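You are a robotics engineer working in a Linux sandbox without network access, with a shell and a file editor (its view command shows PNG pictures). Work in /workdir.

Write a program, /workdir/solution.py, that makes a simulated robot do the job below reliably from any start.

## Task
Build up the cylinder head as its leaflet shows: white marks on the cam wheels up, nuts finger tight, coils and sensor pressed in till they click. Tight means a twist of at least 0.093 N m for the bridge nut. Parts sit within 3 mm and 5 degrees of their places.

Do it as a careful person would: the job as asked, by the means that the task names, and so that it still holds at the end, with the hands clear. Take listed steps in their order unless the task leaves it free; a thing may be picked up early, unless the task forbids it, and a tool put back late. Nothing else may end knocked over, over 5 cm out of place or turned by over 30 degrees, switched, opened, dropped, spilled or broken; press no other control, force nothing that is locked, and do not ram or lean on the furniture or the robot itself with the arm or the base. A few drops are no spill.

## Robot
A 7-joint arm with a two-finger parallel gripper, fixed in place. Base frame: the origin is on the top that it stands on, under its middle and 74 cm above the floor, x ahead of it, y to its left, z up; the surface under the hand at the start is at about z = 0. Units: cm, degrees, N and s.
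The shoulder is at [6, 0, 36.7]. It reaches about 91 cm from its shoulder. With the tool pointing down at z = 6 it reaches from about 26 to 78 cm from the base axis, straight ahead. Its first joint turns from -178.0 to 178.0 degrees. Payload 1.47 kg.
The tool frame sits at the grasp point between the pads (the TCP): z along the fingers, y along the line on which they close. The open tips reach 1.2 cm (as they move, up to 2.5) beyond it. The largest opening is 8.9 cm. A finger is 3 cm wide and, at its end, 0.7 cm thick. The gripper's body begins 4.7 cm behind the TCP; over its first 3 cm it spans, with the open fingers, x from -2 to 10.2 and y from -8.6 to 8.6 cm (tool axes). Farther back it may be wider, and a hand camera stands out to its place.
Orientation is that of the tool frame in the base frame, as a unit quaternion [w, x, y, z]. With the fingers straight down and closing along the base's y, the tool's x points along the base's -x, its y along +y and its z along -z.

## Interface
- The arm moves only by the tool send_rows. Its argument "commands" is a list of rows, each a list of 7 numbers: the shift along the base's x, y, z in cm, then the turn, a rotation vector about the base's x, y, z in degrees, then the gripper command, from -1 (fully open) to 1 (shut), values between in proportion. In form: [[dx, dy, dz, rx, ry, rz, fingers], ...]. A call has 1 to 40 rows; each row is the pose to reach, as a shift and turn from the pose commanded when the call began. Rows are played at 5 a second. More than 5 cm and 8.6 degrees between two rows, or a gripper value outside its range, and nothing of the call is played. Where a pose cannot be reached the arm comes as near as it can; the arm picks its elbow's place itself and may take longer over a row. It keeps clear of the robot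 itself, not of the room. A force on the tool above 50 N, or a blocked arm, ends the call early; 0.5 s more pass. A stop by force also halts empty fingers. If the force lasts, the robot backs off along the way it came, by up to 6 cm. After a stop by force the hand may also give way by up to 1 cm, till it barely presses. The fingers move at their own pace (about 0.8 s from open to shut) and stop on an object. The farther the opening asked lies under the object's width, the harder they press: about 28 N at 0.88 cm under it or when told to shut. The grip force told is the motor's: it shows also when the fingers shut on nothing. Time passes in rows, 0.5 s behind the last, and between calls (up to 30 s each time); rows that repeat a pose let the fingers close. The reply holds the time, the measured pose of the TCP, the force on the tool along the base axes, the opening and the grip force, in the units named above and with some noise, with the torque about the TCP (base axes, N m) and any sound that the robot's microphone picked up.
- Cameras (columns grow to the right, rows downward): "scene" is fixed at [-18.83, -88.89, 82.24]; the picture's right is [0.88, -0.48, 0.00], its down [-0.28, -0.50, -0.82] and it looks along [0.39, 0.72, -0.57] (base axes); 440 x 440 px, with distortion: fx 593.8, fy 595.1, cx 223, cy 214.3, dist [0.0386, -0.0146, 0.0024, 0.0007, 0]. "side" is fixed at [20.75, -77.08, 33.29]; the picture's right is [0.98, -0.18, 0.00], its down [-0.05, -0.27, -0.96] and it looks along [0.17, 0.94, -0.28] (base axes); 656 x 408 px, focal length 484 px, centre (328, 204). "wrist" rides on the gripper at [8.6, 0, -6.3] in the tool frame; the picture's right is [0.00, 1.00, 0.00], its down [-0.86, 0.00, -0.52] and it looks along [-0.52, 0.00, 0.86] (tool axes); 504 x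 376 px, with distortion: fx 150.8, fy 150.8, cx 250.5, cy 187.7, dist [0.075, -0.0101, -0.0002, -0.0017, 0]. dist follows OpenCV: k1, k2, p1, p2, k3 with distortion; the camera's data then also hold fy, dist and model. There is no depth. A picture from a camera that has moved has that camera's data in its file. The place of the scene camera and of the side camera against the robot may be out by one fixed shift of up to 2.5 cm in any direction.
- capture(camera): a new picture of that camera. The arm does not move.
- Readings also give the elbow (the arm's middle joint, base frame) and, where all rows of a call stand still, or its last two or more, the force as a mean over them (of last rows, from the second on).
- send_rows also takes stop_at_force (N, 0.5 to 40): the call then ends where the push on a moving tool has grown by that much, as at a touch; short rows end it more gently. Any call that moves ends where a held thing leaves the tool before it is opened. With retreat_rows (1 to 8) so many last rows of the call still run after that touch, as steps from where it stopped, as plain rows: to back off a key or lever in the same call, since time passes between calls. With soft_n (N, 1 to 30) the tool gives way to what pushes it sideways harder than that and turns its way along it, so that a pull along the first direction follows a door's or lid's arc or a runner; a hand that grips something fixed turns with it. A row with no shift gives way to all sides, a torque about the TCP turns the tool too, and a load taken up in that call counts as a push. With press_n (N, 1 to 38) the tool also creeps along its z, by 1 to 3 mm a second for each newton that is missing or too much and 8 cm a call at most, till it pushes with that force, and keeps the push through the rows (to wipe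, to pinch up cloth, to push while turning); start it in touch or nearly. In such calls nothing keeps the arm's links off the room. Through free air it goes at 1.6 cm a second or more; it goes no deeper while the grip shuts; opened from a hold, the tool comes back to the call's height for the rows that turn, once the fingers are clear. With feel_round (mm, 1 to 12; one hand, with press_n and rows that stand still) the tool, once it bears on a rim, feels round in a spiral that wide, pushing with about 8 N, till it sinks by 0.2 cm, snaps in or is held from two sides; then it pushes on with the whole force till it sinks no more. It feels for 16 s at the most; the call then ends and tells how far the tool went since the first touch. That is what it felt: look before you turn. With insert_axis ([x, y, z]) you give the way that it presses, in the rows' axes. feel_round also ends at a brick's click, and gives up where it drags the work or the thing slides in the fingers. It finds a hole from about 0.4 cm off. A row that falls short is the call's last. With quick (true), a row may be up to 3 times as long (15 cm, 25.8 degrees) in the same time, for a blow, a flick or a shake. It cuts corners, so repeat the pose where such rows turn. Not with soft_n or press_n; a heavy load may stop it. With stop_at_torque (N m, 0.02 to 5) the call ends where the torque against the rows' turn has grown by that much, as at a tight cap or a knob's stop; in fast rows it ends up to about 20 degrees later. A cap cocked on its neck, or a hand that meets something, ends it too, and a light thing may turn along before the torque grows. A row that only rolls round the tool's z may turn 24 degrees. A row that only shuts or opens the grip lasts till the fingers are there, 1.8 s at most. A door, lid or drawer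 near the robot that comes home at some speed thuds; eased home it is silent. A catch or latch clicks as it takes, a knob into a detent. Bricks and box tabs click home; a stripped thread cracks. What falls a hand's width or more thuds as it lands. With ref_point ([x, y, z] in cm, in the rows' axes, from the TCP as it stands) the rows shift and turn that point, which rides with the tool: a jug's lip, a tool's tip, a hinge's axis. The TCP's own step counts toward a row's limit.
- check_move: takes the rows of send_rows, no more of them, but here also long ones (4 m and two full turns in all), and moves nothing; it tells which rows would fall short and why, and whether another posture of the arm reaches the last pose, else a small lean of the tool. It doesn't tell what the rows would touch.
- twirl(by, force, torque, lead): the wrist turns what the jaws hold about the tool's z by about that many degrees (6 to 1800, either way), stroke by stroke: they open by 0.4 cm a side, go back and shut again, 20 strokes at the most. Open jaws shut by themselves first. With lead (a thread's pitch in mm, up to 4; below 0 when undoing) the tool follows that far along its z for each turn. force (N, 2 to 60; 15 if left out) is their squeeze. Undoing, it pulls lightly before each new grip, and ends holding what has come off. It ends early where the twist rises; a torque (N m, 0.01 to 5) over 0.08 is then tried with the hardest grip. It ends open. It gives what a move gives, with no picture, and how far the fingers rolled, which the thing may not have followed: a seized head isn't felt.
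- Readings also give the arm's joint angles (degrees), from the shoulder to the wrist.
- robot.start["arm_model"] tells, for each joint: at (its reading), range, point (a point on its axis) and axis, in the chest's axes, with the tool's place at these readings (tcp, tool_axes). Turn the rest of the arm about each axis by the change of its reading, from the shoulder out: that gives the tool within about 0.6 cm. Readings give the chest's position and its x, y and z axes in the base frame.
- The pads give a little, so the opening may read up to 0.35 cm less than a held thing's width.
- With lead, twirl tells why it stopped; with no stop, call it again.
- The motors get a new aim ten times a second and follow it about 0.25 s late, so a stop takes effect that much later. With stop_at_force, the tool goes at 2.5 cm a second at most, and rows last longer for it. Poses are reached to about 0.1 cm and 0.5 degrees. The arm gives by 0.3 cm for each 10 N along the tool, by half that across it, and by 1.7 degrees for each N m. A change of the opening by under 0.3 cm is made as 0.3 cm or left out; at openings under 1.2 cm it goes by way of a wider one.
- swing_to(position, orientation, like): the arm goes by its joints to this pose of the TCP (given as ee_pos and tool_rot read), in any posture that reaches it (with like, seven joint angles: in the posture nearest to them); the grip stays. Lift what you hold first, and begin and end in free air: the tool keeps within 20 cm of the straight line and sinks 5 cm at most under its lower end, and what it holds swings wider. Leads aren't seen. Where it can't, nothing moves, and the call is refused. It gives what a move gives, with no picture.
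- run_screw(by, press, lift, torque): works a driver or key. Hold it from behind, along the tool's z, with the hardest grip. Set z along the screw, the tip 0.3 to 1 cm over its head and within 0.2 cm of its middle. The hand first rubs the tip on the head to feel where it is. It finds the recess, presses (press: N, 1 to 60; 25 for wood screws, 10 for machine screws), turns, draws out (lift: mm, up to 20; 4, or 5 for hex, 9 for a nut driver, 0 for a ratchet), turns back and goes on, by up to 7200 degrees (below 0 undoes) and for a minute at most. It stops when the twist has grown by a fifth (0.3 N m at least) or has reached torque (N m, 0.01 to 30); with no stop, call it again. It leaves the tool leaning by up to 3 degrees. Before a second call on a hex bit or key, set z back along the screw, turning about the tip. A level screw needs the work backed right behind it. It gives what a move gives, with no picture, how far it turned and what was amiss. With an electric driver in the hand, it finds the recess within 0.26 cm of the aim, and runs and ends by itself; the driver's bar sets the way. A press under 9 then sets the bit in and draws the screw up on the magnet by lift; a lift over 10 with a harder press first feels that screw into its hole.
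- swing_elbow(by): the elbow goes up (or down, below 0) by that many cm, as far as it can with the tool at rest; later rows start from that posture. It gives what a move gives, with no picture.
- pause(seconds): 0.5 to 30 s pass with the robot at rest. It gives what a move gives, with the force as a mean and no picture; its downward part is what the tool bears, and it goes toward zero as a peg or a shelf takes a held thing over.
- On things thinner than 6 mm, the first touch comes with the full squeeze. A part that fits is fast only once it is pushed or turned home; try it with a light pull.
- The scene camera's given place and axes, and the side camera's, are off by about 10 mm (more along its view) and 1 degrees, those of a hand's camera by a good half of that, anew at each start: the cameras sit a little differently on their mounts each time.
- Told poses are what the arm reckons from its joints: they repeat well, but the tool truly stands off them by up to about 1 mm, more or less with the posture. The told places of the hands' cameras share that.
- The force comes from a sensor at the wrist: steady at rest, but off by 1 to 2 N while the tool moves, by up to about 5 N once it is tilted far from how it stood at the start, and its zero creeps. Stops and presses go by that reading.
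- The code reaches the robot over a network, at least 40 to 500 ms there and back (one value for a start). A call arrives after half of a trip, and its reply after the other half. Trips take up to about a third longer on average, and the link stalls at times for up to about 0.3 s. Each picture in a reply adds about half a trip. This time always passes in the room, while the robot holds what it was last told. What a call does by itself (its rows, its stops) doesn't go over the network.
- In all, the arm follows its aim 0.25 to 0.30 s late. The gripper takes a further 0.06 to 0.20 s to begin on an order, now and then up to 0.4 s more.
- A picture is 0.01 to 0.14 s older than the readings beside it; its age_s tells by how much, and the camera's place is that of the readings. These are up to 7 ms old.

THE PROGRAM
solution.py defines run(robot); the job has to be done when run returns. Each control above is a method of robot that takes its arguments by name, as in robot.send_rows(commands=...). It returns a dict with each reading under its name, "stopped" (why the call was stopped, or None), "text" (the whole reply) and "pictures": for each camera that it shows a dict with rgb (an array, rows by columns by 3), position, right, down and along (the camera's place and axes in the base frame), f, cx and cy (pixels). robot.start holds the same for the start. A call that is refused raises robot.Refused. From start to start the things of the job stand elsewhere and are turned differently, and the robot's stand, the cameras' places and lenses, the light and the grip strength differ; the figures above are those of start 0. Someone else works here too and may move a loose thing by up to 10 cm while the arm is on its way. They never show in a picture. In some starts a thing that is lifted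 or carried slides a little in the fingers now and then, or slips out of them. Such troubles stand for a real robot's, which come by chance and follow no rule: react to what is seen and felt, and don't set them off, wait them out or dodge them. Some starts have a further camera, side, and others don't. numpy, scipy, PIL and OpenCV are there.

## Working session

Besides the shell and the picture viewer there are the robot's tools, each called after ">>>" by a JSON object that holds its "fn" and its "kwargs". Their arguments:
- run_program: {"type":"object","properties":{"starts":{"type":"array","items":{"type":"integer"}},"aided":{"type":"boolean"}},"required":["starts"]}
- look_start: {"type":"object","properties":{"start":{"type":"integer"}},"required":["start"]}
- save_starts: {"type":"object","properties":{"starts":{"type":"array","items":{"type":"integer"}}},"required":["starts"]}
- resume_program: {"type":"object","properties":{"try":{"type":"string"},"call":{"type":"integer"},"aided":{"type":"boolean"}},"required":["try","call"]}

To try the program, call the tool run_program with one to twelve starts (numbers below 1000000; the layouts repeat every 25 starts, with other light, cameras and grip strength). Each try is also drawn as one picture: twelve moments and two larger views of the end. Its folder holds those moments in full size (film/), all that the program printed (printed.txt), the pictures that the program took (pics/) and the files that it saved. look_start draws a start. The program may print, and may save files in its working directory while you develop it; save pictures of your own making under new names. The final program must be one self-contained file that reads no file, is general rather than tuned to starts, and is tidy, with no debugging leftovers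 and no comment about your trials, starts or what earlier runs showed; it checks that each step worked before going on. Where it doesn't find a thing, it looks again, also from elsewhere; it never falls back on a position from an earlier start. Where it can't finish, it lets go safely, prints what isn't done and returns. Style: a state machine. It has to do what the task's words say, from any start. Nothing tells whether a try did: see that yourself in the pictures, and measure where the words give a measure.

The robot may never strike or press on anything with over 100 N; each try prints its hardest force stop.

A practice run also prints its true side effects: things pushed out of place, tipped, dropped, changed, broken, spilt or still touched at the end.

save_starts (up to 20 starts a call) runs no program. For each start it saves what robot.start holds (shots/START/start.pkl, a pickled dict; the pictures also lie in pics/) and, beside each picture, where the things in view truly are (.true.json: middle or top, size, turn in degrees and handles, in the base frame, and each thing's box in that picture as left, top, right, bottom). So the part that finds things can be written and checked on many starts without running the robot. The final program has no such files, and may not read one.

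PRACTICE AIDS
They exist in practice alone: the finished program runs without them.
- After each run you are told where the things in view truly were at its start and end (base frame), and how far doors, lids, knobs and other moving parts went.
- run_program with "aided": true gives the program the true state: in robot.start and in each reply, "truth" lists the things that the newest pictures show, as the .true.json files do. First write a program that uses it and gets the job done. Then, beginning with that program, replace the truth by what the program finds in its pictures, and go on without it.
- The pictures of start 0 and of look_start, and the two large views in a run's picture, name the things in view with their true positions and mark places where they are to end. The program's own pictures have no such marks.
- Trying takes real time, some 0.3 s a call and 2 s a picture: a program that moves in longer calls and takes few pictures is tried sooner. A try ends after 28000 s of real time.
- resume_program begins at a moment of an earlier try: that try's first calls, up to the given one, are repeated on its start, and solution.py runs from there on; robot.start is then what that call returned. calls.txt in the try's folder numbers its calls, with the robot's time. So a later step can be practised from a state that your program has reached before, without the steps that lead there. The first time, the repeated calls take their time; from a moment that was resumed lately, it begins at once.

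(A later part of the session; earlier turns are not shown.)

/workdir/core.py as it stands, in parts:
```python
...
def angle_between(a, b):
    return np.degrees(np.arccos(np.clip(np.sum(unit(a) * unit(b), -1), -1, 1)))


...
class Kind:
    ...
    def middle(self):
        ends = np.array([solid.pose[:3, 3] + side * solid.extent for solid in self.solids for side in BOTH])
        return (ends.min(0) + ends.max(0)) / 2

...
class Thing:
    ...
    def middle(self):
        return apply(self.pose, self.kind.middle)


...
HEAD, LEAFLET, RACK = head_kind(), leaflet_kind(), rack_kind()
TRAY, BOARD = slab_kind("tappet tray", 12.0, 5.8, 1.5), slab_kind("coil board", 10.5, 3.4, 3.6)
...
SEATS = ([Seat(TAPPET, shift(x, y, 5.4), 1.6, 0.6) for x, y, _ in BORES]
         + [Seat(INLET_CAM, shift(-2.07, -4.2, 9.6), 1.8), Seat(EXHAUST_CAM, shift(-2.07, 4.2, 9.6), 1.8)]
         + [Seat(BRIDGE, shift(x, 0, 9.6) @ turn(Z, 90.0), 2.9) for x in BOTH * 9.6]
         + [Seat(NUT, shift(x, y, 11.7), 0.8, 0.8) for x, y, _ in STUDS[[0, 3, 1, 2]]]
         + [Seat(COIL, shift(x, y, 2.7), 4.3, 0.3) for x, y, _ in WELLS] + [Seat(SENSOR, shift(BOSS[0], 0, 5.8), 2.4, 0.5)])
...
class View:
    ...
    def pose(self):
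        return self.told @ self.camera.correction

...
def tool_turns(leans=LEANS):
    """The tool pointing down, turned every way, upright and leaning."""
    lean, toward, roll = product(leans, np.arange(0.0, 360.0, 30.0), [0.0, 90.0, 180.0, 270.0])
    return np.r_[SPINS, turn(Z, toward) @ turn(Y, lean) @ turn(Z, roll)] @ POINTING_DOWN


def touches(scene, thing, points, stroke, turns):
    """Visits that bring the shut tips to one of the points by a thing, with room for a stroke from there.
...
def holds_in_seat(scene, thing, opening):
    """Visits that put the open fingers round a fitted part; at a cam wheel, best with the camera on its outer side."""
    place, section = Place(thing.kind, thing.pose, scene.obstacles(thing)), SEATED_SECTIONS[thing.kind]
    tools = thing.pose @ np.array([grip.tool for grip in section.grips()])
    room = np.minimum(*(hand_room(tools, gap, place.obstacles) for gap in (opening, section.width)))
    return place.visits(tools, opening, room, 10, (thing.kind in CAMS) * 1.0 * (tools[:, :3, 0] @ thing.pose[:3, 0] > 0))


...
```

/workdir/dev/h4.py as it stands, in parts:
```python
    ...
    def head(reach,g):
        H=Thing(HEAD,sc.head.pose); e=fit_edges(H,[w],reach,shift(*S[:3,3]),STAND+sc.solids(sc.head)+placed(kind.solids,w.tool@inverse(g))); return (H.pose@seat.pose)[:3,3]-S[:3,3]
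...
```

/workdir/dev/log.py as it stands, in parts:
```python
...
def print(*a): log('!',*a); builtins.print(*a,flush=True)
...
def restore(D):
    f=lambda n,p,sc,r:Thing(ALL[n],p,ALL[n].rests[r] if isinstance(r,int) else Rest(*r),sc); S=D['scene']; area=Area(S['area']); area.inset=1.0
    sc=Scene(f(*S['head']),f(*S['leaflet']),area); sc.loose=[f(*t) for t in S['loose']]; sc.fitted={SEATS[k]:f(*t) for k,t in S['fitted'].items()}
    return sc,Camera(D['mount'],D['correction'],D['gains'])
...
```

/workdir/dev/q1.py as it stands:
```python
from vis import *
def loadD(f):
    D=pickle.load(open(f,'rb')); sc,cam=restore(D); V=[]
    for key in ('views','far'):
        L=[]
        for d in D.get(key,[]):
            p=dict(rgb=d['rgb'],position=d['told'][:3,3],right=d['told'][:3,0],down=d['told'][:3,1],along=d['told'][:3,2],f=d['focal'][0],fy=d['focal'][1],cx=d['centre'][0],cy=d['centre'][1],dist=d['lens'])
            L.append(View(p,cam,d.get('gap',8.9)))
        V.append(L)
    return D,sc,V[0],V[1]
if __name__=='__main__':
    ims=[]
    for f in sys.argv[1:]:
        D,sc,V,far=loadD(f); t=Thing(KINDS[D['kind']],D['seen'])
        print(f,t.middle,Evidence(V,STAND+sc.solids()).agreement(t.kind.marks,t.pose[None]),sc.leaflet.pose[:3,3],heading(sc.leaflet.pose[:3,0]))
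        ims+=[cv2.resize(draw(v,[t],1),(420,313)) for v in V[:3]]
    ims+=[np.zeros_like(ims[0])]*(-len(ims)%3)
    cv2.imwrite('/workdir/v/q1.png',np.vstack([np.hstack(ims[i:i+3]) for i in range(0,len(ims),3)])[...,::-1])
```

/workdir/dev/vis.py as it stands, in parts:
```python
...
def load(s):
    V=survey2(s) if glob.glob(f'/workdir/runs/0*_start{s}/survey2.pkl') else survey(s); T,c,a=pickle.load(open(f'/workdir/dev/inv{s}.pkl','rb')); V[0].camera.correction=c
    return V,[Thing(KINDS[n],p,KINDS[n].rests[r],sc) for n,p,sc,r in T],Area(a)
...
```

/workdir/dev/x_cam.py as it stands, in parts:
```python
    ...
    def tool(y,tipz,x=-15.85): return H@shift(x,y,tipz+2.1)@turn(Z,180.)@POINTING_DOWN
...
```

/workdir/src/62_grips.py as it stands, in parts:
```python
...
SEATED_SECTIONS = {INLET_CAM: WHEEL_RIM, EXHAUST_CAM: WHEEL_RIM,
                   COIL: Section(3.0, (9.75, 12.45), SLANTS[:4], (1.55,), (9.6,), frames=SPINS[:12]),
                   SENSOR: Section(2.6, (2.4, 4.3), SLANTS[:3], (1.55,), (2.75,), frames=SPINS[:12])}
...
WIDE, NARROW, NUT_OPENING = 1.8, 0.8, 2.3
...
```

```bash
cd /workdir/dev; export OMP_NUM_THREADS=1; cat > t2.py <<'EOF'
from s5 import *
import re
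def layouts():
    L={}
    for d in sorted(glob.glob('../runs/0*_start*')):
        s=int(d.split('start')[1]); f=sorted(glob.glob(d+'/views*.pkl'),key=lambda p:int(p.split('views')[-1][:-4]))
        if f and int(f[0].split('views')[-1][:-4])<200: L[s%25]=f[0]
    return L
if __name__=='__main__':
  print(tool_turns(()).shape)
  for l,f in sorted(layouts().items()):
    try: D=pickle.load(open(f,'rb')); sc,cam=restore(D)
    except Exception as e: print(l,f,e); continue
    sc.loose=[t for t in sc.loose if t.kind in (RACK,TRAY,BOARD)]; out=[]
    for seat in SEATS:
        t=sc.fitted[seat]=Thing(seat.kind,sc.head.pose@seat.pose)
        if seat.clicks:
            t0=time.time(); op=SEATED_SECTIONS[t.kind].width+WIDE; v=list(itertools.islice(holds_in_seat(sc,t,op),4))
            top=t.middle+(t.kind.middle[2]+seat.release+0.4)*Z
            u=list(itertools.islice(touches(sc,t,top[None],-0.6*Z,tool_turns(())),4))
            out.append(f'{t.kind.name} {len(v)} {[round(angle_between(x.tool[:3,2],-Z)) for x in v]} tips {len(u)} {time.time()-t0:.1f}s')
    print(l,sc.head.middle[:2],' | '.join(out),flush=True)
EOF
timeout 550 python3 t2.py; grep -n "SEATED_SECTIONS" -B1 -A5 ../src/62_grips.py
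```

```text
(24, 4, 4)
0 [27.99 18.21] coil 4 [0, 0, 0, 0] tips 4 0.1s | coil 4 [0, 0, 0, 0] tips 4 0.1s | sensor 4 [0, 0, 30, 30] tips 4 0.1s
1 [31.75  3.95] coil 4 [0, 0, 0, 0] tips 4 0.1s | coil 4 [0, 0, 0, 0] tips 4 0.1s | sensor 4 [0, 0, 30, 30] tips 4 0.1s
2 [35.17  4.4 ] coil 4 [0, 0, 0, 0] tips 4 0.1s | coil 4 [0, 0, 0, 0] tips 4 0.2s | sensor 4 [0, 0, 30, 30] tips 4 0.1s
3 [25.49 18.81] coil 4 [0, 0, 0, 0] tips 4 0.1s | coil 4 [0, 0, 0, 0] tips 4 0.1s | sensor 3 [30, 0, 0] tips 4 0.1s
4 [27.93 13.27] coil 4 [0, 0, 0, 0] tips 4 0.1s | coil 4 [15, 15, 15, 15] tips 4 0.1s | sensor 4 [0, 30, 0, 30] tips 4 0.1s
5 [28.04 28.3 ] coil 4 [0, 0, 0, 0] tips 4 0.1s | coil 4 [0, 0, 0, 0] tips 4 0.1s | sensor 3 [0, 0, 30] tips 4 0.1s
6 [27.99  8.14] coil 4 [0, 0, 0, 0] tips 4 0.1s | coil 4 [15, 15, 30, 30] tips 4 0.1s | sensor 4 [0, 0, 30, 30] tips 4 0.1s
7 [24.56 18.95] coil 4 [0, 0, 0, 0] tips 4 0.1s | coil 4 [15, 15, 15, 15] tips 4 0.1s | sensor 4 [30, 0, 0, 30] tips 4 0.1s
8 [31.02  7.82] coil 4 [0, 0, 0, 0] tips 4 0.1s | coil 4 [0, 0, 0, 0] tips 4 0.1s | sensor 4 [0, 0, 30, 30] tips 4 0.1s
9 [27.94 23.22] coil 4 [0, 0, 0, 0] tips 4 0.1s | coil 4 [0, 0, 0, 0] tips 4 0.1s | sensor 3 [0, 0, 30] tips 4 0.1s
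10 [46.87 14.31] coil 4 [0, 0, 0, 0] tips 4 0.1s | coil 4 [0, 0, 0, 0] tips 4 0.1s | sensor 3 [0, 0, 30] tips 4 0.2s
11 [24.62  5.92] coil 4 [15, 15, 30, 15] tips 4 0.1s | coil 4 [30, 15, 15, 15] tips 4 0.1s | sensor 4 [30, 0, 30, 0] tips 4 0.1s
12 [27.99 28.27] coil 4 [0, 0, 0, 0] tips 4 0.1s | coil 4 [0, 0, 0, 0] tips 4 0.1s | sensor 3 [0, 0, 30] tips 4 0.1s
13 [ 27.96 -11.78] coil 4 [30, 0, 0, 0] tips 4 0.1s | coil 4 [0, 0, 0, 0] tips 4 0.2s | sensor 4 [0, 0, 30, 30] tips 4 0.1s
14 [27.57 28.93] coil 4 [0, 0, 0, 0] tips 4 0.1s | coil 4 [0, 0, 0, 0] tips 4 0.1s | sensor 4 [0, 0, 30, 30] tips 4 0.1s
15 [26.19 11.83] coil 4 [0, 0, 0, 0] tips 4 0.1s | coil 4 [15, 15, 30, 30] tips 4 0.1s | sensor 4 [0, 0, 30, 30] tips 4 0.1s
16 [29.19 17.51] coil 4 [0, 0, 0, 0] tips 4 0.1s | coil 4 [0, 0, 0, 0] tips 4 0.1s | sensor 4 [0, 30, 0, 30] tips 4 0.1s
17 [28.02  8.24] coil 4 [0, 0, 0, 0] tips 4 0.1s | coil 4 [15, 15, 30, 30] tips 4 0.1s | sensor 4 [0, 0, 30, 30] tips 4 0.1s
18 [29.86  9.46] coil 4 [0, 0, 0, 0] tips 4 0.1s | coil 4 [15, 15, 0, 0] tips 4 0.1s | sensor 4 [0, 0, 30, 30] tips 4 0.1s
19 [27.15 28.51] coil 4 [0, 0, 0, 0] tips 4 0.1s | coil 4 [0, 0, 0, 0] tips 4 0.1s | sensor 4 [0, 0, 30, 30] tips 4 0.1s
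20 [27.94 18.33] coil 4 [0, 0, 0, 0] tips 4 0.1s | coil 4 [0, 0, 0, 0] tips 4 0.1s | sensor 4 [0, 0, 30, 30] tips 4 0.1s
21 [26.19 19.72] coil 4 [0, 0, 0, 0] tips 4 0.1s | coil 4 [0, 0, 0, 0] tips 4 0.1s | sensor 3 [0, 0, 30] tips 4 0.1s
22 [32.95  1.21] coil 4 [0, 0, 0, 0] tips 4 0.1s | coil 4 [15, 15, 15, 15] tips 4 0.2s | sensor 2 [0, 30] tips 4 0.2s
23 [34.46 14.06] coil 4 [0, 0, 0, 0] tips 4 0.1s | coil 4 [0, 0, 0, 0] tips 4 0.1s | sensor 4 [0, 0, 30, 30] tips 4 0.1s
24 [27.57 23.7 ] coil 4 [15, 15, 15, 15] tips 4 0.1s | coil 4 [0, 0, 0, 0] tips 4 0.1s | sensor 4 [0, 0, 30, 30] tips 4 0.1s
92-WHEEL_RIM = Section(6.3, (-12.05, -11.05), SLANTS[4:9], (0.6, 1.2), (), (-12.2,), shaft_frames([0]))
93:SEATED_SECTIONS = {INLET_CAM: WHEEL_RIM, EXHAUST_CAM: WHEEL_RIM,
94-                   COIL: Section(3.0, (9.75, 12.45), SLANTS[:4], (1.55,), (9.6,), frames=SPINS[:12]),
95-                   SENSOR: Section(2.6, (2.4, 4.3), SLANTS[:3], (1.55,), (2.75,), frames=SPINS[:12])}
96-
97-
98-def symmetries(kind):
```

>>> {"fn": "run_program", "kwargs": {"starts": [127,130,134,148,152,155,159,173,144,136,129,131], "aided": true}}

```text
start 127: the program ran to its end; ended at 4661 s after 3012 calls; force stops 0; side effects: none; picture: runs/041_start127/film.png
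truly, at the start (base frame, cm): cylinder head middle [35.1, 4.5, 6.3], turned -45.0 degrees; bucket tappet middle [45.4, -7.6, 1.3], turned -143.0 degrees; bucket tappet middle [54.3, -6.1, 1.3], turned 136.0 degrees; bucket tappet middle [69.3, -20.4, 1.3], turned -164.0 degrees; bucket tappet middle [34.8, -16.4, 1.3], turned 101.0 degrees; bucket tappet middle [53.8, 7.1, 1.3], turned -29.0 degrees; bucket tappet middle [58.0, -9.4, 1.3], turned 35.0 degrees; bucket tappet middle [65.7, -33.2, 1.3], turned -113.0 degrees; bucket tappet middle [82.3, -21.6, 1.3], turned -108.0 degrees; inlet camshaft middle [6.0, 31.1, 4.0], turned -29.0 degrees; exhaust camshaft middle [10.5, 39.2, 4.0], turned -29.0 degrees; bearing bridge middle [17.8, 11.8, 1.1], turned 124.0 degrees; bearing bridge middle [20.3, 47.4, 1.1], turned 55.0 degrees; bridge nut middle [57.4, -38.6, 0.7], turned 20.0 degrees; bridge nut middle [83.9, -12.2, 0.7], turned -146.0 degrees; bridge nut middle [51.4, -2.6, 0.7], turned 94.0 degrees
truly, at the end (base frame, cm): cylinder head middle [35.1, 4.5, 6.3], turned -45.0 degrees; bucket tappet middle [26.6, 7.0, 6.7], turned -141.0 degrees; bucket tappet middle [29.3, 4.3, 6.7], turned 177.0 degrees; bucket tappet middle [38.5, 7.0, 6.7], turned 12.0 degrees; bucket tappet middle [35.3, 10.2, 6.7], turned -9.0 degrees; bucket tappet middle [32.6, 12.9, 6.7], turned -160.0 degrees; bucket tappet middle [32.6, 1.0, 6.7], turned 131.0 degrees; bucket tappet middle [35.3, -1.6, 6.7], turned -126.0 degrees; bucket tappet middle [41.2, 4.3, 6.7], turned -141.0 degrees; inlet camshaft middle [29.5, 4.2, 9.6], turned -45.0 degrees; exhaust camshaft middle [35.6, 10.0, 9.6], turned -45.0 degrees; bearing bridge middle [27.2, 12.4, 10.7], turned 135.0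 degrees; bearing bridge middle [20.8, 51.2, 1.0], turned 165.0 degrees; bridge nut middle [57.4, -38.6, 0.7], turned 20.0 degrees; bridge nut middle [83.9, -12.2, 0.7], turned -146.0 degrees; bridge nut middle [51.4, -2.6, 0.7], turned 94.0 degrees
pick: the sensor seems to have been moved
push: the bridge was pushed out, to be gripped
push: the bridge was pushed out, to be gripped
push: the bridge was pushed out, to be gripped
push: the bridge was pushed out, to be gripped
carry: the arm was stopped: the held thing left the tool; the commanded pose is now the measured one
pick: the arm was stopped: stopped in row 1: the held thing left the tool; the commanded pose is now the measured one
Not done: not fitted: bridge, nut, nut, nut, nut, coil, coil, sensor

start 130: the program ran to its end; ended at 3342 s after 2139 calls; force stops 0; side effects: none; picture: runs/041_start130/film.png
truly, at the start (base frame, cm): cylinder head middle [28.0, 28.3, 6.3], turned -90.0 degrees; bucket tappet middle [20.0, 12.5, 1.3], turned -76.0 degrees; bucket tappet middle [32.7, 7.9, 1.3], turned -74.0 degrees; bucket tappet middle [17.6, -19.8, 1.3], turned 91.0 degrees; bucket tappet middle [35.1, 2.1, 1.3], turned -107.0 degrees; bucket tappet middle [40.8, 18.5, 1.3], turned -87.0 degrees; bucket tappet middle [27.5, 0.0, 2.3], turned 90.0 degrees; bucket tappet middle [23.5, -21.0, 1.3], turned -34.0 degrees; bucket tappet middle [42.4, 13.5, 1.3], turned -91.0 degrees; inlet camshaft middle [29.8, 60.6, 2.3], turned 88.0 degrees; exhaust camshaft middle [42.8, 68.2, 4.0], turned -83.0 degrees; bearing bridge middle [17.0, 53.4, 1.1], turned -136.0 degrees; bearing bridge middle [13.9, 73.1, 1.1], turned 59.0 degrees; bridge nut middle [59.4, 5.5, 0.7], turned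 12.0 degrees; bridge nut middle [25.8, 12.5, 0.7], turned -125.0 degrees; bridge nut middle [51.4, -14.7, 0.7], turned -78.0 degrees
truly, at the end (base frame, cm): cylinder head middle [28.0, 28.4, 6.3], turned -90.0 degrees; bucket tappet middle [32.1, 24.0, 6.7], turned 4.0 degrees; bucket tappet middle [23.8, 32.3, 6.7], turned -127.0 degrees; bucket tappet middle [32.1, 27.8, 6.7], turned 74.0 degrees; bucket tappet middle [32.2, 32.4, 6.7], turned 153.0 degrees; bucket tappet middle [23.7, 36.2, 6.7], turned -129.0 degrees; bucket tappet middle [23.8, 24.0, 6.7], turned 12.0 degrees; bucket tappet middle [23.8, 27.7, 6.7], turned 72.0 degrees; bucket tappet middle [32.1, 36.1, 6.7], turned -68.0 degrees; inlet camshaft middle [23.8, 32.0, 9.6], turned -90.0 degrees; exhaust camshaft middle [32.2, 32.1, 9.6], turned -90.0 degrees; bearing bridge middle [27.9, 39.5, 10.7], turned 90.0 degrees; bearing bridge middle [27.9, 20.6, 10.7], turned 90.0 degrees; bridge nut middle [34.6, 39.6, 12.4], turned -10.0 degrees; bridge nut middle [34.6, 20.6, 12.4], turned -27.0 degrees; bridge nut middle [21.4, 39.6, 12.4], turned -85.0 degrees
pick: the tappet has something in the fingers' way
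The cylinder head is built up.

start 134: the program ran to its end; ended at 1694 s after 1100 calls; force stops 0; side effects: none; picture: runs/041_start134/film.png
truly, at the start (base frame, cm): cylinder head middle [28.0, 23.3, 6.3], turned -90.0 degrees; bucket tappet middle [42.8, 14.7, 1.3], turned 60.0 degrees; bucket tappet middle [34.5, 3.9, 1.3], turned -15.0 degrees; bucket tappet middle [14.6, 9.2, 1.3], turned 163.0 degrees; bucket tappet middle [31.0, -28.3, 1.3], turned 113.0 degrees; bucket tappet middle [58.6, -1.0, 1.3], turned 81.0 degrees; bucket tappet middle [35.6, -22.1, 1.3], turned 58.0 degrees; bucket tappet middle [33.7, -4.4, 1.3], turned 73.0 degrees; bucket tappet middle [36.6, -29.9, 1.3], turned 131.0 degrees; inlet camshaft middle [19.4, 41.7, 2.3], turned -178.0 degrees; exhaust camshaft middle [49.4, 58.6, 2.8], turned -160.0 degrees; bearing bridge middle [2.5, 59.2, 1.1], turned -52.0 degrees; bearing bridge middle [22.4, 58.7, 1.1], turned -15.0 degrees; bridge nut middle [25.3, -23.6, 0.7], turned 175.0 degrees; bridge nut middle [7.9, -20.6, 0.7], turned 128.0 degrees; bridge nut middle [47.7, -24.6, 0.7], turned 151.0 degrees
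truly, at the end (base frame, cm): cylinder head middle [28.0, 23.3, 6.3], turned -90.0 degrees; bucket tappet middle [32.2, 31.1, 6.7], turned -13.0 degrees; bucket tappet middle [32.2, 22.7, 6.7], turned 0.0 degrees; bucket tappet middle [14.6, 9.2, 1.3], turned 163.0 degrees; bucket tappet middle [23.8, 27.3, 6.7], turned -60.0 degrees; bucket tappet middle [23.8, 22.7, 6.7], turned -113.0 degrees; bucket tappet middle [32.2, 27.3, 6.7], turned -173.0 degrees; bucket tappet middle [23.8, 18.9, 6.7], turned 145.0 degrees; bucket tappet middle [23.8, 31.1, 6.7], turned -78.0 degrees; inlet camshaft middle [19.4, 41.7, 2.3], turned -178.0 degrees; exhaust camshaft middle [49.4, 58.6, 2.8], turned -160.0 degrees; bearing bridge middle [2.5, 59.2, 1.1], turned -52.0 degrees; bearing bridge middle [22.4, 58.7, 1.1], turned -15.0 degrees; bridge nut middle [25.3, -23.6, 0.7], turned 175.0 degrees; bridge nut middle [7.9, -20.6, 0.7], turned 128.0 degrees; bridge nut middle [47.7, -24.6, 0.7], turned 151.0 degrees
survey: the head could not be measured
pick: the tappet has something in the fingers' way
examine: no tappet is where one seemed to be
examine: no tappet is where one seemed to be
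examine: no tappet is where one seemed to be
examine: no tappet is where one seemed to be
examine: no tappet is where one seemed to be
examine: no tappet is where one seemed to be
examine: no tappet is where one seemed to be
examine: no tappet is where one seemed to be
examine: no tappet is where one seemed to be
examine: no tappet is where one seemed to be
examine: no tappet is where one seemed to be
examine: no tappet is where one seemed to be
examine: no tappet is where one seemed to be
examine: no tappet is where one seemed to be
examine: no tappet is where one seemed to be
examine: no tappet is where one seemed to be
examine: no tappet is where one seemed to be
examine: no tappet is where one seemed to be
examine: no tappet is where one seemed to be
examine: no tappet is where one seemed to be
Not done: not fitted: tappet, inlet camshaft, exhaust camshaft, bridge, bridge, nut, nut, nut, nut, coil, coil, sensor

start 148: the program ran to its end; ended at 3109 s after 1889 calls; force stops 0; side effects: none; picture: runs/041_start148/film.png
truly, at the start (base frame, cm): cylinder head middle [34.4, 14.1, 6.3], turned 92.0 degrees; bucket tappet middle [18.9, 9.4, 1.3], turned -10.0 degrees; bucket tappet middle [27.5, -2.4, 1.3], turned 29.0 degrees; bucket tappet middle [5.8, -32.7, 1.3], turned -33.0 degrees; bucket tappet middle [33.1, -30.3, 1.3], turned -56.0 degrees; bucket tappet middle [37.0, -8.6, 1.3], turned 169.0 degrees; bucket tappet middle [33.6, -38.1, 1.3], turned -177.0 degrees; bucket tappet middle [46.5, -43.7, 1.3], turned 48.0 degrees; bucket tappet middle [28.5, -36.8, 1.3], turned -1.0 degrees; inlet camshaft middle [31.7, 42.9, 4.0], turned -99.0 degrees; exhaust camshaft middle [52.0, 48.4, 2.3], turned 71.0 degrees; bearing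 bridge middle [22.1, 40.5, 1.1], turned 0.0 degrees; bearing bridge middle [11.9, 34.3, 1.1], turned 144.0 degrees; bridge nut middle [38.6, -1.8, 0.7], turned -130.0 degrees; bridge nut middle [13.6, -41.7, 0.7], turned 101.0 degrees; bridge nut middle [22.8, -6.9, 0.7], turned 4.0 degrees
truly, at the end (base frame, cm): cylinder head middle [34.4, 14.1, 6.3], turned 92.0 degrees; bucket tappet middle [38.4, 18.6, 6.7], turned 37.0 degrees; bucket tappet middle [30.3, 9.9, 6.7], turned 54.0 degrees; bucket tappet middle [30.5, 6.1, 6.7], turned 9.0 degrees; bucket tappet middle [38.6, 14.8, 6.7], turned 3.0 degrees; bucket tappet middle [38.7, 10.2, 6.7], turned -109.0 degrees; bucket tappet middle [30.2, 14.5, 6.7], turned 43.0 degrees; bucket tappet middle [38.8, 6.4, 6.7], turned 158.0 degrees; inlet camshaft middle [38.7, 10.5, 9.6], turned 92.0 degrees; exhaust camshaft middle [30.3, 10.3, 9.6], turned 92.0 degrees; bearing bridge middle [34.7, 2.9, 10.7], turned -88.0 degrees; bearing bridge middle [34.0, 21.9, 10.7], turned 92.0 degrees; bridge nut middle [40.7, 22.1, 12.4], turned -31.0 degrees; bridge nut middle [41.4, 3.1, 12.4], turned -25.0 degrees; bridge nut middle [27.5, 21.6, 12.4], turned -112.0 degrees; bridge nut middle [28.2, 2.6, 12.4], turned -5.0 degrees
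pick: the tappet was not gripped as planned
pick: the nut has something in the fingers' way
The cylinder head is built up.

start 152: the program ran to its end; ended at 3477 s after 2306 calls; force stops 1, the hardest at 97 N; side effects: none; picture: runs/041_start152/film.png
truly, at the start (base frame, cm): cylinder head middle [35.1, 4.5, 6.3], turned -45.0 degrees; bucket tappet middle [45.4, -7.6, 1.3], turned -143.0 degrees; bucket tappet middle [54.3, -6.1, 1.3], turned 136.0 degrees; bucket tappet middle [69.3, -20.4, 1.3], turned -164.0 degrees; bucket tappet middle [34.8, -16.4, 1.3], turned 101.0 degrees; bucket tappet middle [53.8, 7.1, 1.3], turned -29.0 degrees; bucket tappet middle [58.0, -9.4, 1.3], turned 35.0 degrees; bucket tappet middle [65.7, -33.2, 1.3], turned -113.0 degrees; bucket tappet middle [82.3, -21.6, 1.3], turned -108.0 degrees; inlet camshaft middle [6.0, 31.1, 4.0], turned -29.0 degrees; exhaust camshaft middle [10.5, 39.2, 4.0], turned -29.0 degrees; bearing bridge middle [17.8, 11.8, 1.1], turned 124.0 degrees; bearing bridge middle [20.3, 47.4, 1.1], turned 55.0 degrees; bridge nut middle [57.4, -38.6, 0.7], turned 20.0 degrees; bridge nut middle [83.9, -12.2, 0.7], turned -146.0 degrees; bridge nut middle [51.4, -2.6, 0.7], turned 94.0 degrees
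truly, at the end (base frame, cm): cylinder head middle [35.2, 4.4, 6.3], turned -45.0 degrees; bucket tappet middle [26.7, 7.0, 6.7], turned -139.0 degrees; bucket tappet middle [29.4, 4.3, 6.7], turned 168.0 degrees; bucket tappet middle [38.6, 6.9, 6.7], turned 165.0 degrees; bucket tappet middle [35.3, 10.2, 6.7], turned -111.0 degrees; bucket tappet middle [32.7, 12.9, 6.7], turned 99.0 degrees; bucket tappet middle [32.6, 1.0, 6.7], turned 140.0 degrees; bucket tappet middle [35.3, -1.7, 6.7], turned -109.0 degrees; bucket tappet middle [41.2, 4.3, 6.7], turned -141.0 degrees; inlet camshaft middle [29.7, 4.0, 9.6], turned -45.0 degrees; exhaust camshaft middle [35.6, 9.9, 9.6], turned -45.0 degrees; bearing bridge middle [27.3, 12.4, 10.7], turned 135.0 degrees; bearing bridge middle [40.7, -1.2, 10.7], turned -45.0 degrees; bridge nut middle [32.0, 17.0, 12.4], turned 156.0 degrees; bridge nut middle [36.0, -5.8, 12.4], turned -174.0 degrees; bridge nut middle [22.6, 7.7, 12.4], turned 108.0 degrees
push: the bridge was pushed out, to be gripped
push: the bridge was pushed out, to be gripped
push: the bridge was pushed out, to be gripped
pick: the nut is not where it was
The cylinder head is built up.

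start 155: the program ran to its end; ended at 3481 s after 2146 calls; force stops 0; side effects: none; picture: runs/041_start155/film.png
truly, at the start (base frame, cm): cylinder head middle [28.0, 28.3, 6.3], turned -90.0 degrees; bucket tappet middle [20.0, 12.5, 1.3], turned -76.0 degrees; bucket tappet middle [32.7, 7.9, 1.3], turned -74.0 degrees; bucket tappet middle [17.6, -19.8, 1.3], turned 91.0 degrees; bucket tappet middle [35.1, 2.1, 1.3], turned -107.0 degrees; bucket tappet middle [40.8, 18.5, 1.3], turned -87.0 degrees; bucket tappet middle [27.5, 0.0, 2.3], turned 90.0 degrees; bucket tappet middle [23.5, -21.0, 1.3], turned -34.0 degrees; bucket tappet middle [42.4, 13.5, 1.3], turned -91.0 degrees; inlet camshaft middle [29.8, 60.6, 2.3], turned 88.0 degrees; exhaust camshaft middle [42.8, 68.2, 4.0], turned -83.0 degrees; bearing bridge middle [17.0, 53.4, 1.1], turned -136.0 degrees; bearing bridge middle [13.9, 73.1, 1.1], turned 59.0 degrees; bridge nut middle [59.4, 5.5, 0.7], turned 12.0 degrees; bridge nut middle [25.8, 12.5, 0.7], turned -125.0 degrees; bridge nut middle [51.4, -14.7, 0.7], turned -78.0 degrees
truly, at the end (base frame, cm): cylinder head middle [28.0, 28.3, 6.3], turned -90.0 degrees; bucket tappet middle [32.2, 23.9, 6.7], turned -101.0 degrees; bucket tappet middle [32.2, 32.3, 6.7], turned 35.0 degrees; bucket tappet middle [32.2, 27.8, 6.7], turned 137.0 degrees; bucket tappet middle [23.8, 32.3, 6.7], turned -70.0 degrees; bucket tappet middle [23.9, 36.1, 6.7], turned -135.0 degrees; bucket tappet middle [23.8, 23.9, 6.7], turned 117.0 degrees; bucket tappet middle [23.8, 27.7, 6.7], turned -17.0 degrees; bucket tappet middle [32.2, 36.1, 6.7], turned 133.0 degrees; inlet camshaft middle [23.8, 32.1, 9.6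], turned -90.0 degrees; exhaust camshaft middle [32.2, 32.1, 9.6], turned -90.0 degrees; bearing bridge middle [28.1, 39.5, 10.7], turned 90.0 degrees; bearing bridge middle [28.1, 20.6, 10.7], turned 90.0 degrees; bridge nut middle [34.6, 39.5, 12.4], turned 33.0 degrees; bridge nut middle [34.6, 20.5, 12.4], turned -58.0 degrees; bridge nut middle [21.4, 39.5, 12.4], turned 37.0 degrees
pick: the tappet is out of reach
insert: the sensor did not go in
insert: the sensor did not go in
insert: the sensor did not go in
insert: the sensor did not go in
The cylinder head is built up.

start 159: the program ran to its end; ended at 3536 s after 1996 calls; force stops 0; side effects: none; picture: runs/041_start159/film.png
truly, at the start (base frame, cm): cylinder head middle [28.0, 23.3, 6.3], turned -90.0 degrees; bucket tappet middle [42.8, 14.7, 1.3], turned 60.0 degrees; bucket tappet middle [34.5, 3.9, 1.3], turned -15.0 degrees; bucket tappet middle [14.6, 9.2, 1.3], turned 163.0 degrees; bucket tappet middle [31.0, -28.3, 1.3], turned 113.0 degrees; bucket tappet middle [58.6, -1.0, 1.3], turned 81.0 degrees; bucket tappet middle [35.6, -22.1, 1.3], turned 58.0 degrees; bucket tappet middle [33.7, -4.4, 1.3], turned 73.0 degrees; bucket tappet middle [36.6, -29.9, 1.3], turned 131.0 degrees; inlet camshaft middle [19.4, 41.7, 2.3], turned -178.0 degrees; exhaust camshaft middle [49.4, 58.6, 2.8], turned -160.0 degrees; bearing bridge middle [2.5, 59.2, 1.1], turned -52.0 degrees; bearing bridge middle [22.4, 58.7, 1.1], turned -15.0 degrees; bridge nut middle [25.3, -23.6, 0.7], turned 175.0 degrees; bridge nut middle [7.9, -20.6, 0.7], turned 128.0 degrees; bridge nut middle [47.7, -24.6, 0.7], turned 151.0 degrees
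truly, at the end (base frame, cm): cylinder head middle [28.0, 23.3, 6.3], turned -90.0 degrees; bucket tappet middle [32.2, 31.1, 6.7], turned -167.0 degrees; bucket tappet middle [32.2, 22.8, 6.7], turned -72.0 degrees; bucket tappet middle [23.8, 27.3, 6.7], turned -163.0 degrees; bucket tappet middle [23.8, 22.7, 6.7], turned -114.0 degrees; bucket tappet middle [32.2, 27.3, 6.7], turned 41.0 degrees; bucket tappet middle [23.8, 19.0, 6.7], turned 177.0 degrees; bucket tappet middle [23.8, 31.1, 6.7], turned 180.0 degrees; inlet camshaft middle [23.8, 27.0, 9.6], turned -90.0 degrees; exhaust camshaft middle [32.2, 27.0, 9.6], turned -90.0 degrees; bearing bridge middle [28.0, 34.6, 10.7], turned -90.0 degrees; bearing bridge middle [27.9, 15.5, 10.7], turned -90.0 degrees; bridge nut middle [34.6, 34.5, 12.4], turned 142.0 degrees; bridge nut middle [21.4, 15.5, 12.4], turned -63.0 degrees; bridge nut middle [34.6, 15.5, 12.4], turned 178.0 degrees; bridge nut middle [21.4, 34.5, 12.4], turned 79.0 degrees
pick: the sensor has something in the fingers' way
pick: the sensor has something in the fingers' way
pick: the hand was stopped on its way down: stopped in row 24: the force on the tool changed by as much as was asked; the commanded pose now lies on the row's line, as far along as the tool got
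push: the sensor was pushed out, to be gripped
The cylinder head is built up.

start 173: the program ran to its end; ended at 3156 s after 1897 calls; force stops 1, the hardest at 50 N; side effects: none; picture: runs/041_start173/film.png
truly, at the start (base frame, cm): cylinder head middle [34.4, 14.1, 6.3], turned 92.0 degrees; bucket tappet middle [18.9, 9.4, 1.3], turned -10.0 degrees; bucket tappet middle [27.5, -2.4, 1.3], turned 29.0 degrees; bucket tappet middle [5.8, -32.7, 1.3], turned -33.0 degrees; bucket tappet middle [33.1, -30.3, 1.3], turned -56.0 degrees; bucket tappet middle [37.0, -8.6, 1.3], turned 169.0 degrees; bucket tappet middle [33.6, -38.1, 1.3], turned -177.0 degrees; bucket tappet middle [46.5, -43.7, 1.3], turned 48.0 degrees; bucket tappet middle [28.5, -36.8, 1.3], turned -1.0 degrees; inlet camshaft middle [31.7, 42.9, 4.0], turned -99.0 degrees; exhaust camshaft middle [52.0, 48.4, 2.3], turned 71.0 degrees; bearing bridge middle [22.1, 40.5, 1.1], turned 0.0 degrees; bearing bridge middle [11.9, 34.3, 1.1], turned 144.0 degrees; bridge nut middle [38.6, -1.8, 0.7], turned -130.0 degrees; bridge nut middle [13.6, -41.7, 0.7], turned 101.0 degrees; bridge nut middle [22.8, -6.9, 0.7], turned 4.0 degrees
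truly, at the end (base frame, cm): cylinder head middle [34.4, 14.1, 6.3], turned 92.0 degrees; bucket tappet middle [30.0, 18.3, 6.7], turned 56.0 degrees; bucket tappet middle [38.4, 18.7, 6.7], turned 38.0 degrees; bucket tappet middle [30.4, 10.0, 6.7], turned 1.0 degrees; bucket tappet middle [30.5, 6.1, 6.7], turned 12.0 degrees; bucket tappet middle [38.6, 14.9, 6.7], turned -10.0 degrees; bucket tappet middle [38.8, 10.3, 6.7], turned 125.0 degrees; bucket tappet middle [30.2, 14.6, 6.7], turned 136.0 degrees; bucket tappet middle [38.9, 6.5, 6.7], turned -4.0 degrees; inlet camshaft middle [38.8, 10.7, 9.6], turned 92.0 degrees; exhaust camshaft middle [30.4, 10.3, 9.6], turned 92.0 degrees; bearing bridge middle [34.9, 3.0, 10.7], turned -88.0 degrees; bearing bridge middle [34.1, 22.0, 10.7], turned 93.0 degrees; bridge nut middle [40.7, 22.2, 12.4], turned -35.0 degrees; bridge nut middle [41.5, 3.2, 12.4], turned -150.0 degrees; bridge nut middle [27.5, 21.6, 12.4], turned -25.0 degrees
pick: the nut has something in the fingers' way
The cylinder head is built up.

start 144: the program ran to its end; ended at 3214 s after 1939 calls; force stops 0; side effects: none; picture: runs/041_start144/film.png
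truly, at the start (base frame, cm): cylinder head middle [27.2, 28.5, 6.3], turned -90.0 degrees; bucket tappet middle [35.0, 4.0, 1.3], turned 133.0 degrees; bucket tappet middle [42.5, -21.0, 1.3], turned 72.0 degrees; bucket tappet middle [7.1, -17.6, 1.3], turned 101.0 degrees; bucket tappet middle [42.0, 20.0, 1.3], turned -110.0 degrees; bucket tappet middle [35.2, -1.5, 1.3], turned -36.0 degrees; bucket tappet middle [22.9, -17.3, 1.3], turned -44.0 degrees; bucket tappet middle [54.3, 3.9, 1.3], turned -28.0 degrees; bucket tappet middle [30.0, -18.9, 1.3], turned 21.0 degrees; inlet camshaft middle [13.1, 71.2, 2.3], turned 11.0 degrees; exhaust camshaft middle [46.1, 66.3, 4.0], turned -100.0 degrees; bearing bridge middle [12.7, 48.2, 1.1], turned -87.0 degrees; bearing bridge middle [15.2, 57.2, 1.1], turned 59.0 degrees; bridge nut middle [43.3, 13.4, 0.7], turned 115.0 degrees; bridge nut middle [48.5, -3.0, 0.7], turned -81.0 degrees; bridge nut middle [34.6, -12.4, 0.7], turned -142.0 degrees
truly, at the end (base frame, cm): cylinder head middle [27.1, 28.5, 6.3], turned -90.0 degrees; bucket tappet middle [31.3, 27.9, 6.7], turned -38.0 degrees; bucket tappet middle [22.8, 36.3, 6.7], turned 147.0 degrees; bucket tappet middle [31.3, 24.1, 6.7], turned -80.0 degrees; bucket tappet middle [31.2, 36.4, 6.7], turned -138.0 degrees; bucket tappet middle [22.9, 27.9, 6.7], turned 168.0 degrees; bucket tappet middle [22.9, 24.1, 6.7], turned 156.0 degrees; bucket tappet middle [22.9, 32.5, 6.7], turned 88.0 degrees; bucket tappet middle [31.3, 32.5, 6.7], turned 168.0 degrees; inlet camshaft middle [22.9, 32.2, 9.6], turned -90.0 degrees; exhaust camshaft middle [31.3, 32.2, 9.6], turned -90.0 degrees; bearing bridge middle [27.0, 39.7, 10.7], turned 90.0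 degrees; bearing bridge middle [27.1, 20.7, 10.7], turned -90.0 degrees; bridge nut middle [33.7, 20.8, 12.4], turned 59.0 degrees; bridge nut middle [20.4, 39.7, 12.4], turned -37.0 degrees; bridge nut middle [20.5, 20.7, 12.4], turned 105.0 degrees
The cylinder head is built up.

start 136: the program ran to its end; ended at 3886 s after 2127 calls; force stops 0; side effects: none; picture: runs/041_start136/film.png
truly, at the start (base frame, cm): cylinder head middle [24.6, 6.0, 6.3], turned -88.0 degrees; bucket tappet middle [31.6, -40.7, 1.3], turned 94.0 degrees; bucket tappet middle [13.0, -25.9, 1.3], turned -132.0 degrees; bucket tappet middle [32.7, -11.0, 1.3], turned 97.0 degrees; bucket tappet middle [57.9, -26.9, 1.3], turned 175.0 degrees; bucket tappet middle [32.1, -19.2, 1.3], turned -133.0 degrees; bucket tappet middle [11.6, -31.3, 1.3], turned -45.0 degrees; bucket tappet middle [43.0, -40.1, 1.3], turned -109.0 degrees; bucket tappet middle [50.1, -14.6, 1.3], turned -26.0 degrees; inlet camshaft middle [29.2, 44.3, 4.0], turned -104.0 degrees; exhaust camshaft middle [38.2, 42.1, 4.0], turned -104.0 degrees; bearing bridge middle [25.1, 24.3, 1.1], turned -90.0 degrees; bridge nut middle [58.7, -31.9, 0.7], turned 72.0 degrees; bridge nut middle [44.3, -3.9, 0.7], turned -174.0 degrees; bridge nut middle [49.5, -28.1, 0.7], turned 140.0 degrees; bridge nut middle [13.8, -41.4, 0.7], turned -80.0 degrees
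truly, at the end (base frame, cm): cylinder head middle [24.6, 5.9, 6.3], turned -88.0 degrees; bucket tappet middle [28.6, 13.9, 6.7], turned 30.0 degrees; bucket tappet middle [20.5, 1.4, 6.7], turned -112.0 degrees; bucket tappet middle [28.9, 5.5, 6.7], turned 68.0 degrees; bucket tappet middle [28.9, 1.7, 6.7], turned 170.0 degrees; bucket tappet middle [28.7, 10.1, 6.7], turned -162.0 degrees; bucket tappet middle [20.3, 9.8, 6.7], turned 75.0 degrees; bucket tappet middle [20.4, 5.2, 6.7], turned 17.0 degrees; bucket tappet middle [20.2, 13.6, 6.7], turned 19.0 degrees; inlet camshaft middle [20.3, 9.4, 9.6], turned -88.0 degrees; exhaust camshaft middle [28.7, 9.7, 9.6], turned -88.0 degrees; bearing bridge middle [24.9, -1.9, 10.7], turned -88.0 degrees; bearing bridge middle [24.2, 17.1, 10.7], turned -88.0 degrees; bridge nut middle [18.3, -2.1, 12.4], turned -145.0 degrees; bridge nut middle [31.5, -1.6, 12.4], turned -155.0 degrees; bridge nut middle [30.8, 17.4, 12.4], turned -135.0 degrees
The cylinder head is built up.

start 129: the program ran to its end; ended at 2748 s after 1735 calls; force stops 0; side effects: none; picture: runs/041_start129/film.png
truly, at the start (base frame, cm): cylinder head middle [28.0, 13.3, 6.3], turned -90.0 degrees; bucket tappet middle [35.0, -14.9, 1.3], turned -53.0 degrees; bucket tappet middle [50.9, -14.6, 1.3], turned -90.0 degrees; bucket tappet middle [31.7, -3.2, 1.3], turned -121.0 degrees; bucket tappet middle [35.5, -28.8, 1.3], turned -170.0 degrees; bucket tappet middle [42.0, 0.7, 1.3], turned -27.0 degrees; bucket tappet middle [23.0, -40.8, 1.3], turned 175.0 degrees; bucket tappet middle [36.7, -35.1, 1.3], turned -140.0 degrees; bucket tappet middle [33.2, -21.6, 1.3], turned 4.0 degrees; inlet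 camshaft middle [36.4, 50.4, 4.0], turned -90.0 degrees; exhaust camshaft middle [55.2, 57.1, 2.3], turned 59.0 degrees; bearing bridge middle [6.9, 41.5, 1.1], turned -104.0 degrees; bearing bridge middle [27.8, 38.7, 1.1], turned 9.0 degrees; bridge nut middle [42.1, 18.4, 0.7], turned -71.0 degrees; bridge nut middle [18.4, -38.6, 0.7], turned 32.0 degrees; bridge nut middle [33.1, -16.9, 0.7], turned 50.0 degrees
truly, at the end (base frame, cm): cylinder head middle [27.9, 13.3, 6.3], turned -90.0 degrees; bucket tappet middle [23.7, 8.9, 6.7], turned -11.0 degrees; bucket tappet middle [32.2, 17.3, 6.7], turned 78.0 degrees; bucket tappet middle [32.2, 8.9, 6.7], turned -134.0 degrees; bucket tappet middle [23.7, 21.1, 6.7], turned -165.0 degrees; bucket tappet middle [23.7, 12.7, 6.7], turned 52.0 degrees; bucket tappet middle [32.1, 21.1, 6.7], turned -72.0 degrees; bucket tappet middle [23.8, 17.3, 6.7], turned 101.0 degrees; bucket tappet middle [32.1, 12.7, 6.7], turned 7.0 degrees; inlet camshaft middle [23.7, 16.9, 9.6], turned -90.0 degrees; exhaust camshaft middle [32.1, 16.9, 9.6], turned -90.0 degrees; bearing bridge middle [27.9, 24.5, 10.7], turned 90.0 degrees; bearing bridge middle [28.0, 5.5, 10.7], turned -90.0 degrees; bridge nut middle [34.5, 5.5, 12.4], turned 66.0 degrees; bridge nut middle [21.3, 24.5, 12.4], turned -69.0 degrees; bridge nut middle [34.5, 24.5, 12.4], turned -24.0 degrees
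pick: the arm was stopped: stopped in row 4: the held thing left the tool; the commanded pose is now the measured one
carry: no place was found for the coil
carry: no place was found for the coil
carry: no place was found for the coil
carry: no place was found for the coil
carry: no place was found for the coil
carry: no place was found for the coil
carry: no place was found for the coil
carry: no place was found for the coil
carry: no place was found for the coil
carry: no place was found for the coil
carry: no place was found for the coil
carry: no place was found for the coil
carry: no place was found for the coil
carry: no place was found for the coil
carry: no place was found for the coil
carry: no place was found for the coil
carry: no place was found for the coil
carry: no place was found for the coil
carry: no place was found for the coil
carry: no place was found for the coil
Not done: not fitted: coil, coil, sensor

start 131: the program ran to its end; ended at 2879 s after 1907 calls; force stops 0; side effects: none; picture: runs/041_start131/film.png
truly, at the start (base frame, cm): cylinder head middle [28.0, 8.3, 6.3], turned -90.0 degrees; bucket tappet middle [37.6, -8.0, 1.3], turned 97.0 degrees; bucket tappet middle [34.1, -27.3, 1.3], turned 127.0 degrees; bucket tappet middle [34.7, -18.7, 1.3], turned 111.0 degrees; bucket tappet middle [14.7, -27.4, 1.3], turned -53.0 degrees; bucket tappet middle [43.5, 18.3, 1.3], turned -17.0 degrees; bucket tappet middle [42.7, 10.9, 1.3], turned 42.0 degrees; bucket tappet middle [30.4, -38.9, 1.3], turned -10.0 degrees; bucket tappet middle [18.6, -8.9, 1.3], turned -151.0 degrees; inlet camshaft middle [10.2, 30.0, 2.3], turned 4.0 degrees; exhaust camshaft middle [53.6, 48.0, 2.2], turned 96.0 degrees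; bearing bridge middle [18.5, 46.5, 1.1], turned 150.0 degrees; bearing bridge middle [32.7, 25.6, 1.1], turned 95.0 degrees; bridge nut middle [49.6, -15.2, 0.7], turned 155.0 degrees; bridge nut middle [31.1, -7.1, 0.7], turned 10.0 degrees; bridge nut middle [15.1, -37.7, 0.7], turned -171.0 degrees
truly, at the end (base frame, cm): cylinder head middle [28.0, 8.3, 6.3], turned -90.0 degrees; bucket tappet middle [32.2, 7.7, 6.7], turned 117.0 degrees; bucket tappet middle [32.2, 16.1, 6.7], turned 16.0 degrees; bucket tappet middle [23.8, 7.7, 6.7], turned 180.0 degrees; bucket tappet middle [23.8, 3.9, 6.7], turned -4.0 degrees; bucket tappet middle [23.8, 16.1, 6.7], turned 146.0 degrees; bucket tappet middle [23.8, 12.3, 6.7], turned 27.0 degrees; bucket tappet middle [32.2, 12.3, 6.7], turned -133.0 degrees; bucket tappet middle [32.2, 3.9, 6.7], turned -10.0 degrees; inlet camshaft middle [23.8, 12.0, 9.6], turned -90.0 degrees; exhaust camshaft middle [32.2, 12.0, 9.6], turned -90.0 degrees; bearing bridge middle [27.9, 19.5, 10.7], turned 90.0 degrees; bearing bridge middle [27.9, 0.5, 10.7], turned 90.0 degrees; bridge nut middle [34.6, 0.5, 12.4], turned 158.0 degrees; bridge nut middle [21.4, 0.5, 12.4], turned 0.0 degrees; bridge nut middle [21.4, 19.5, 12.4], turned -11.0 degrees
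The cylinder head is built up.
```

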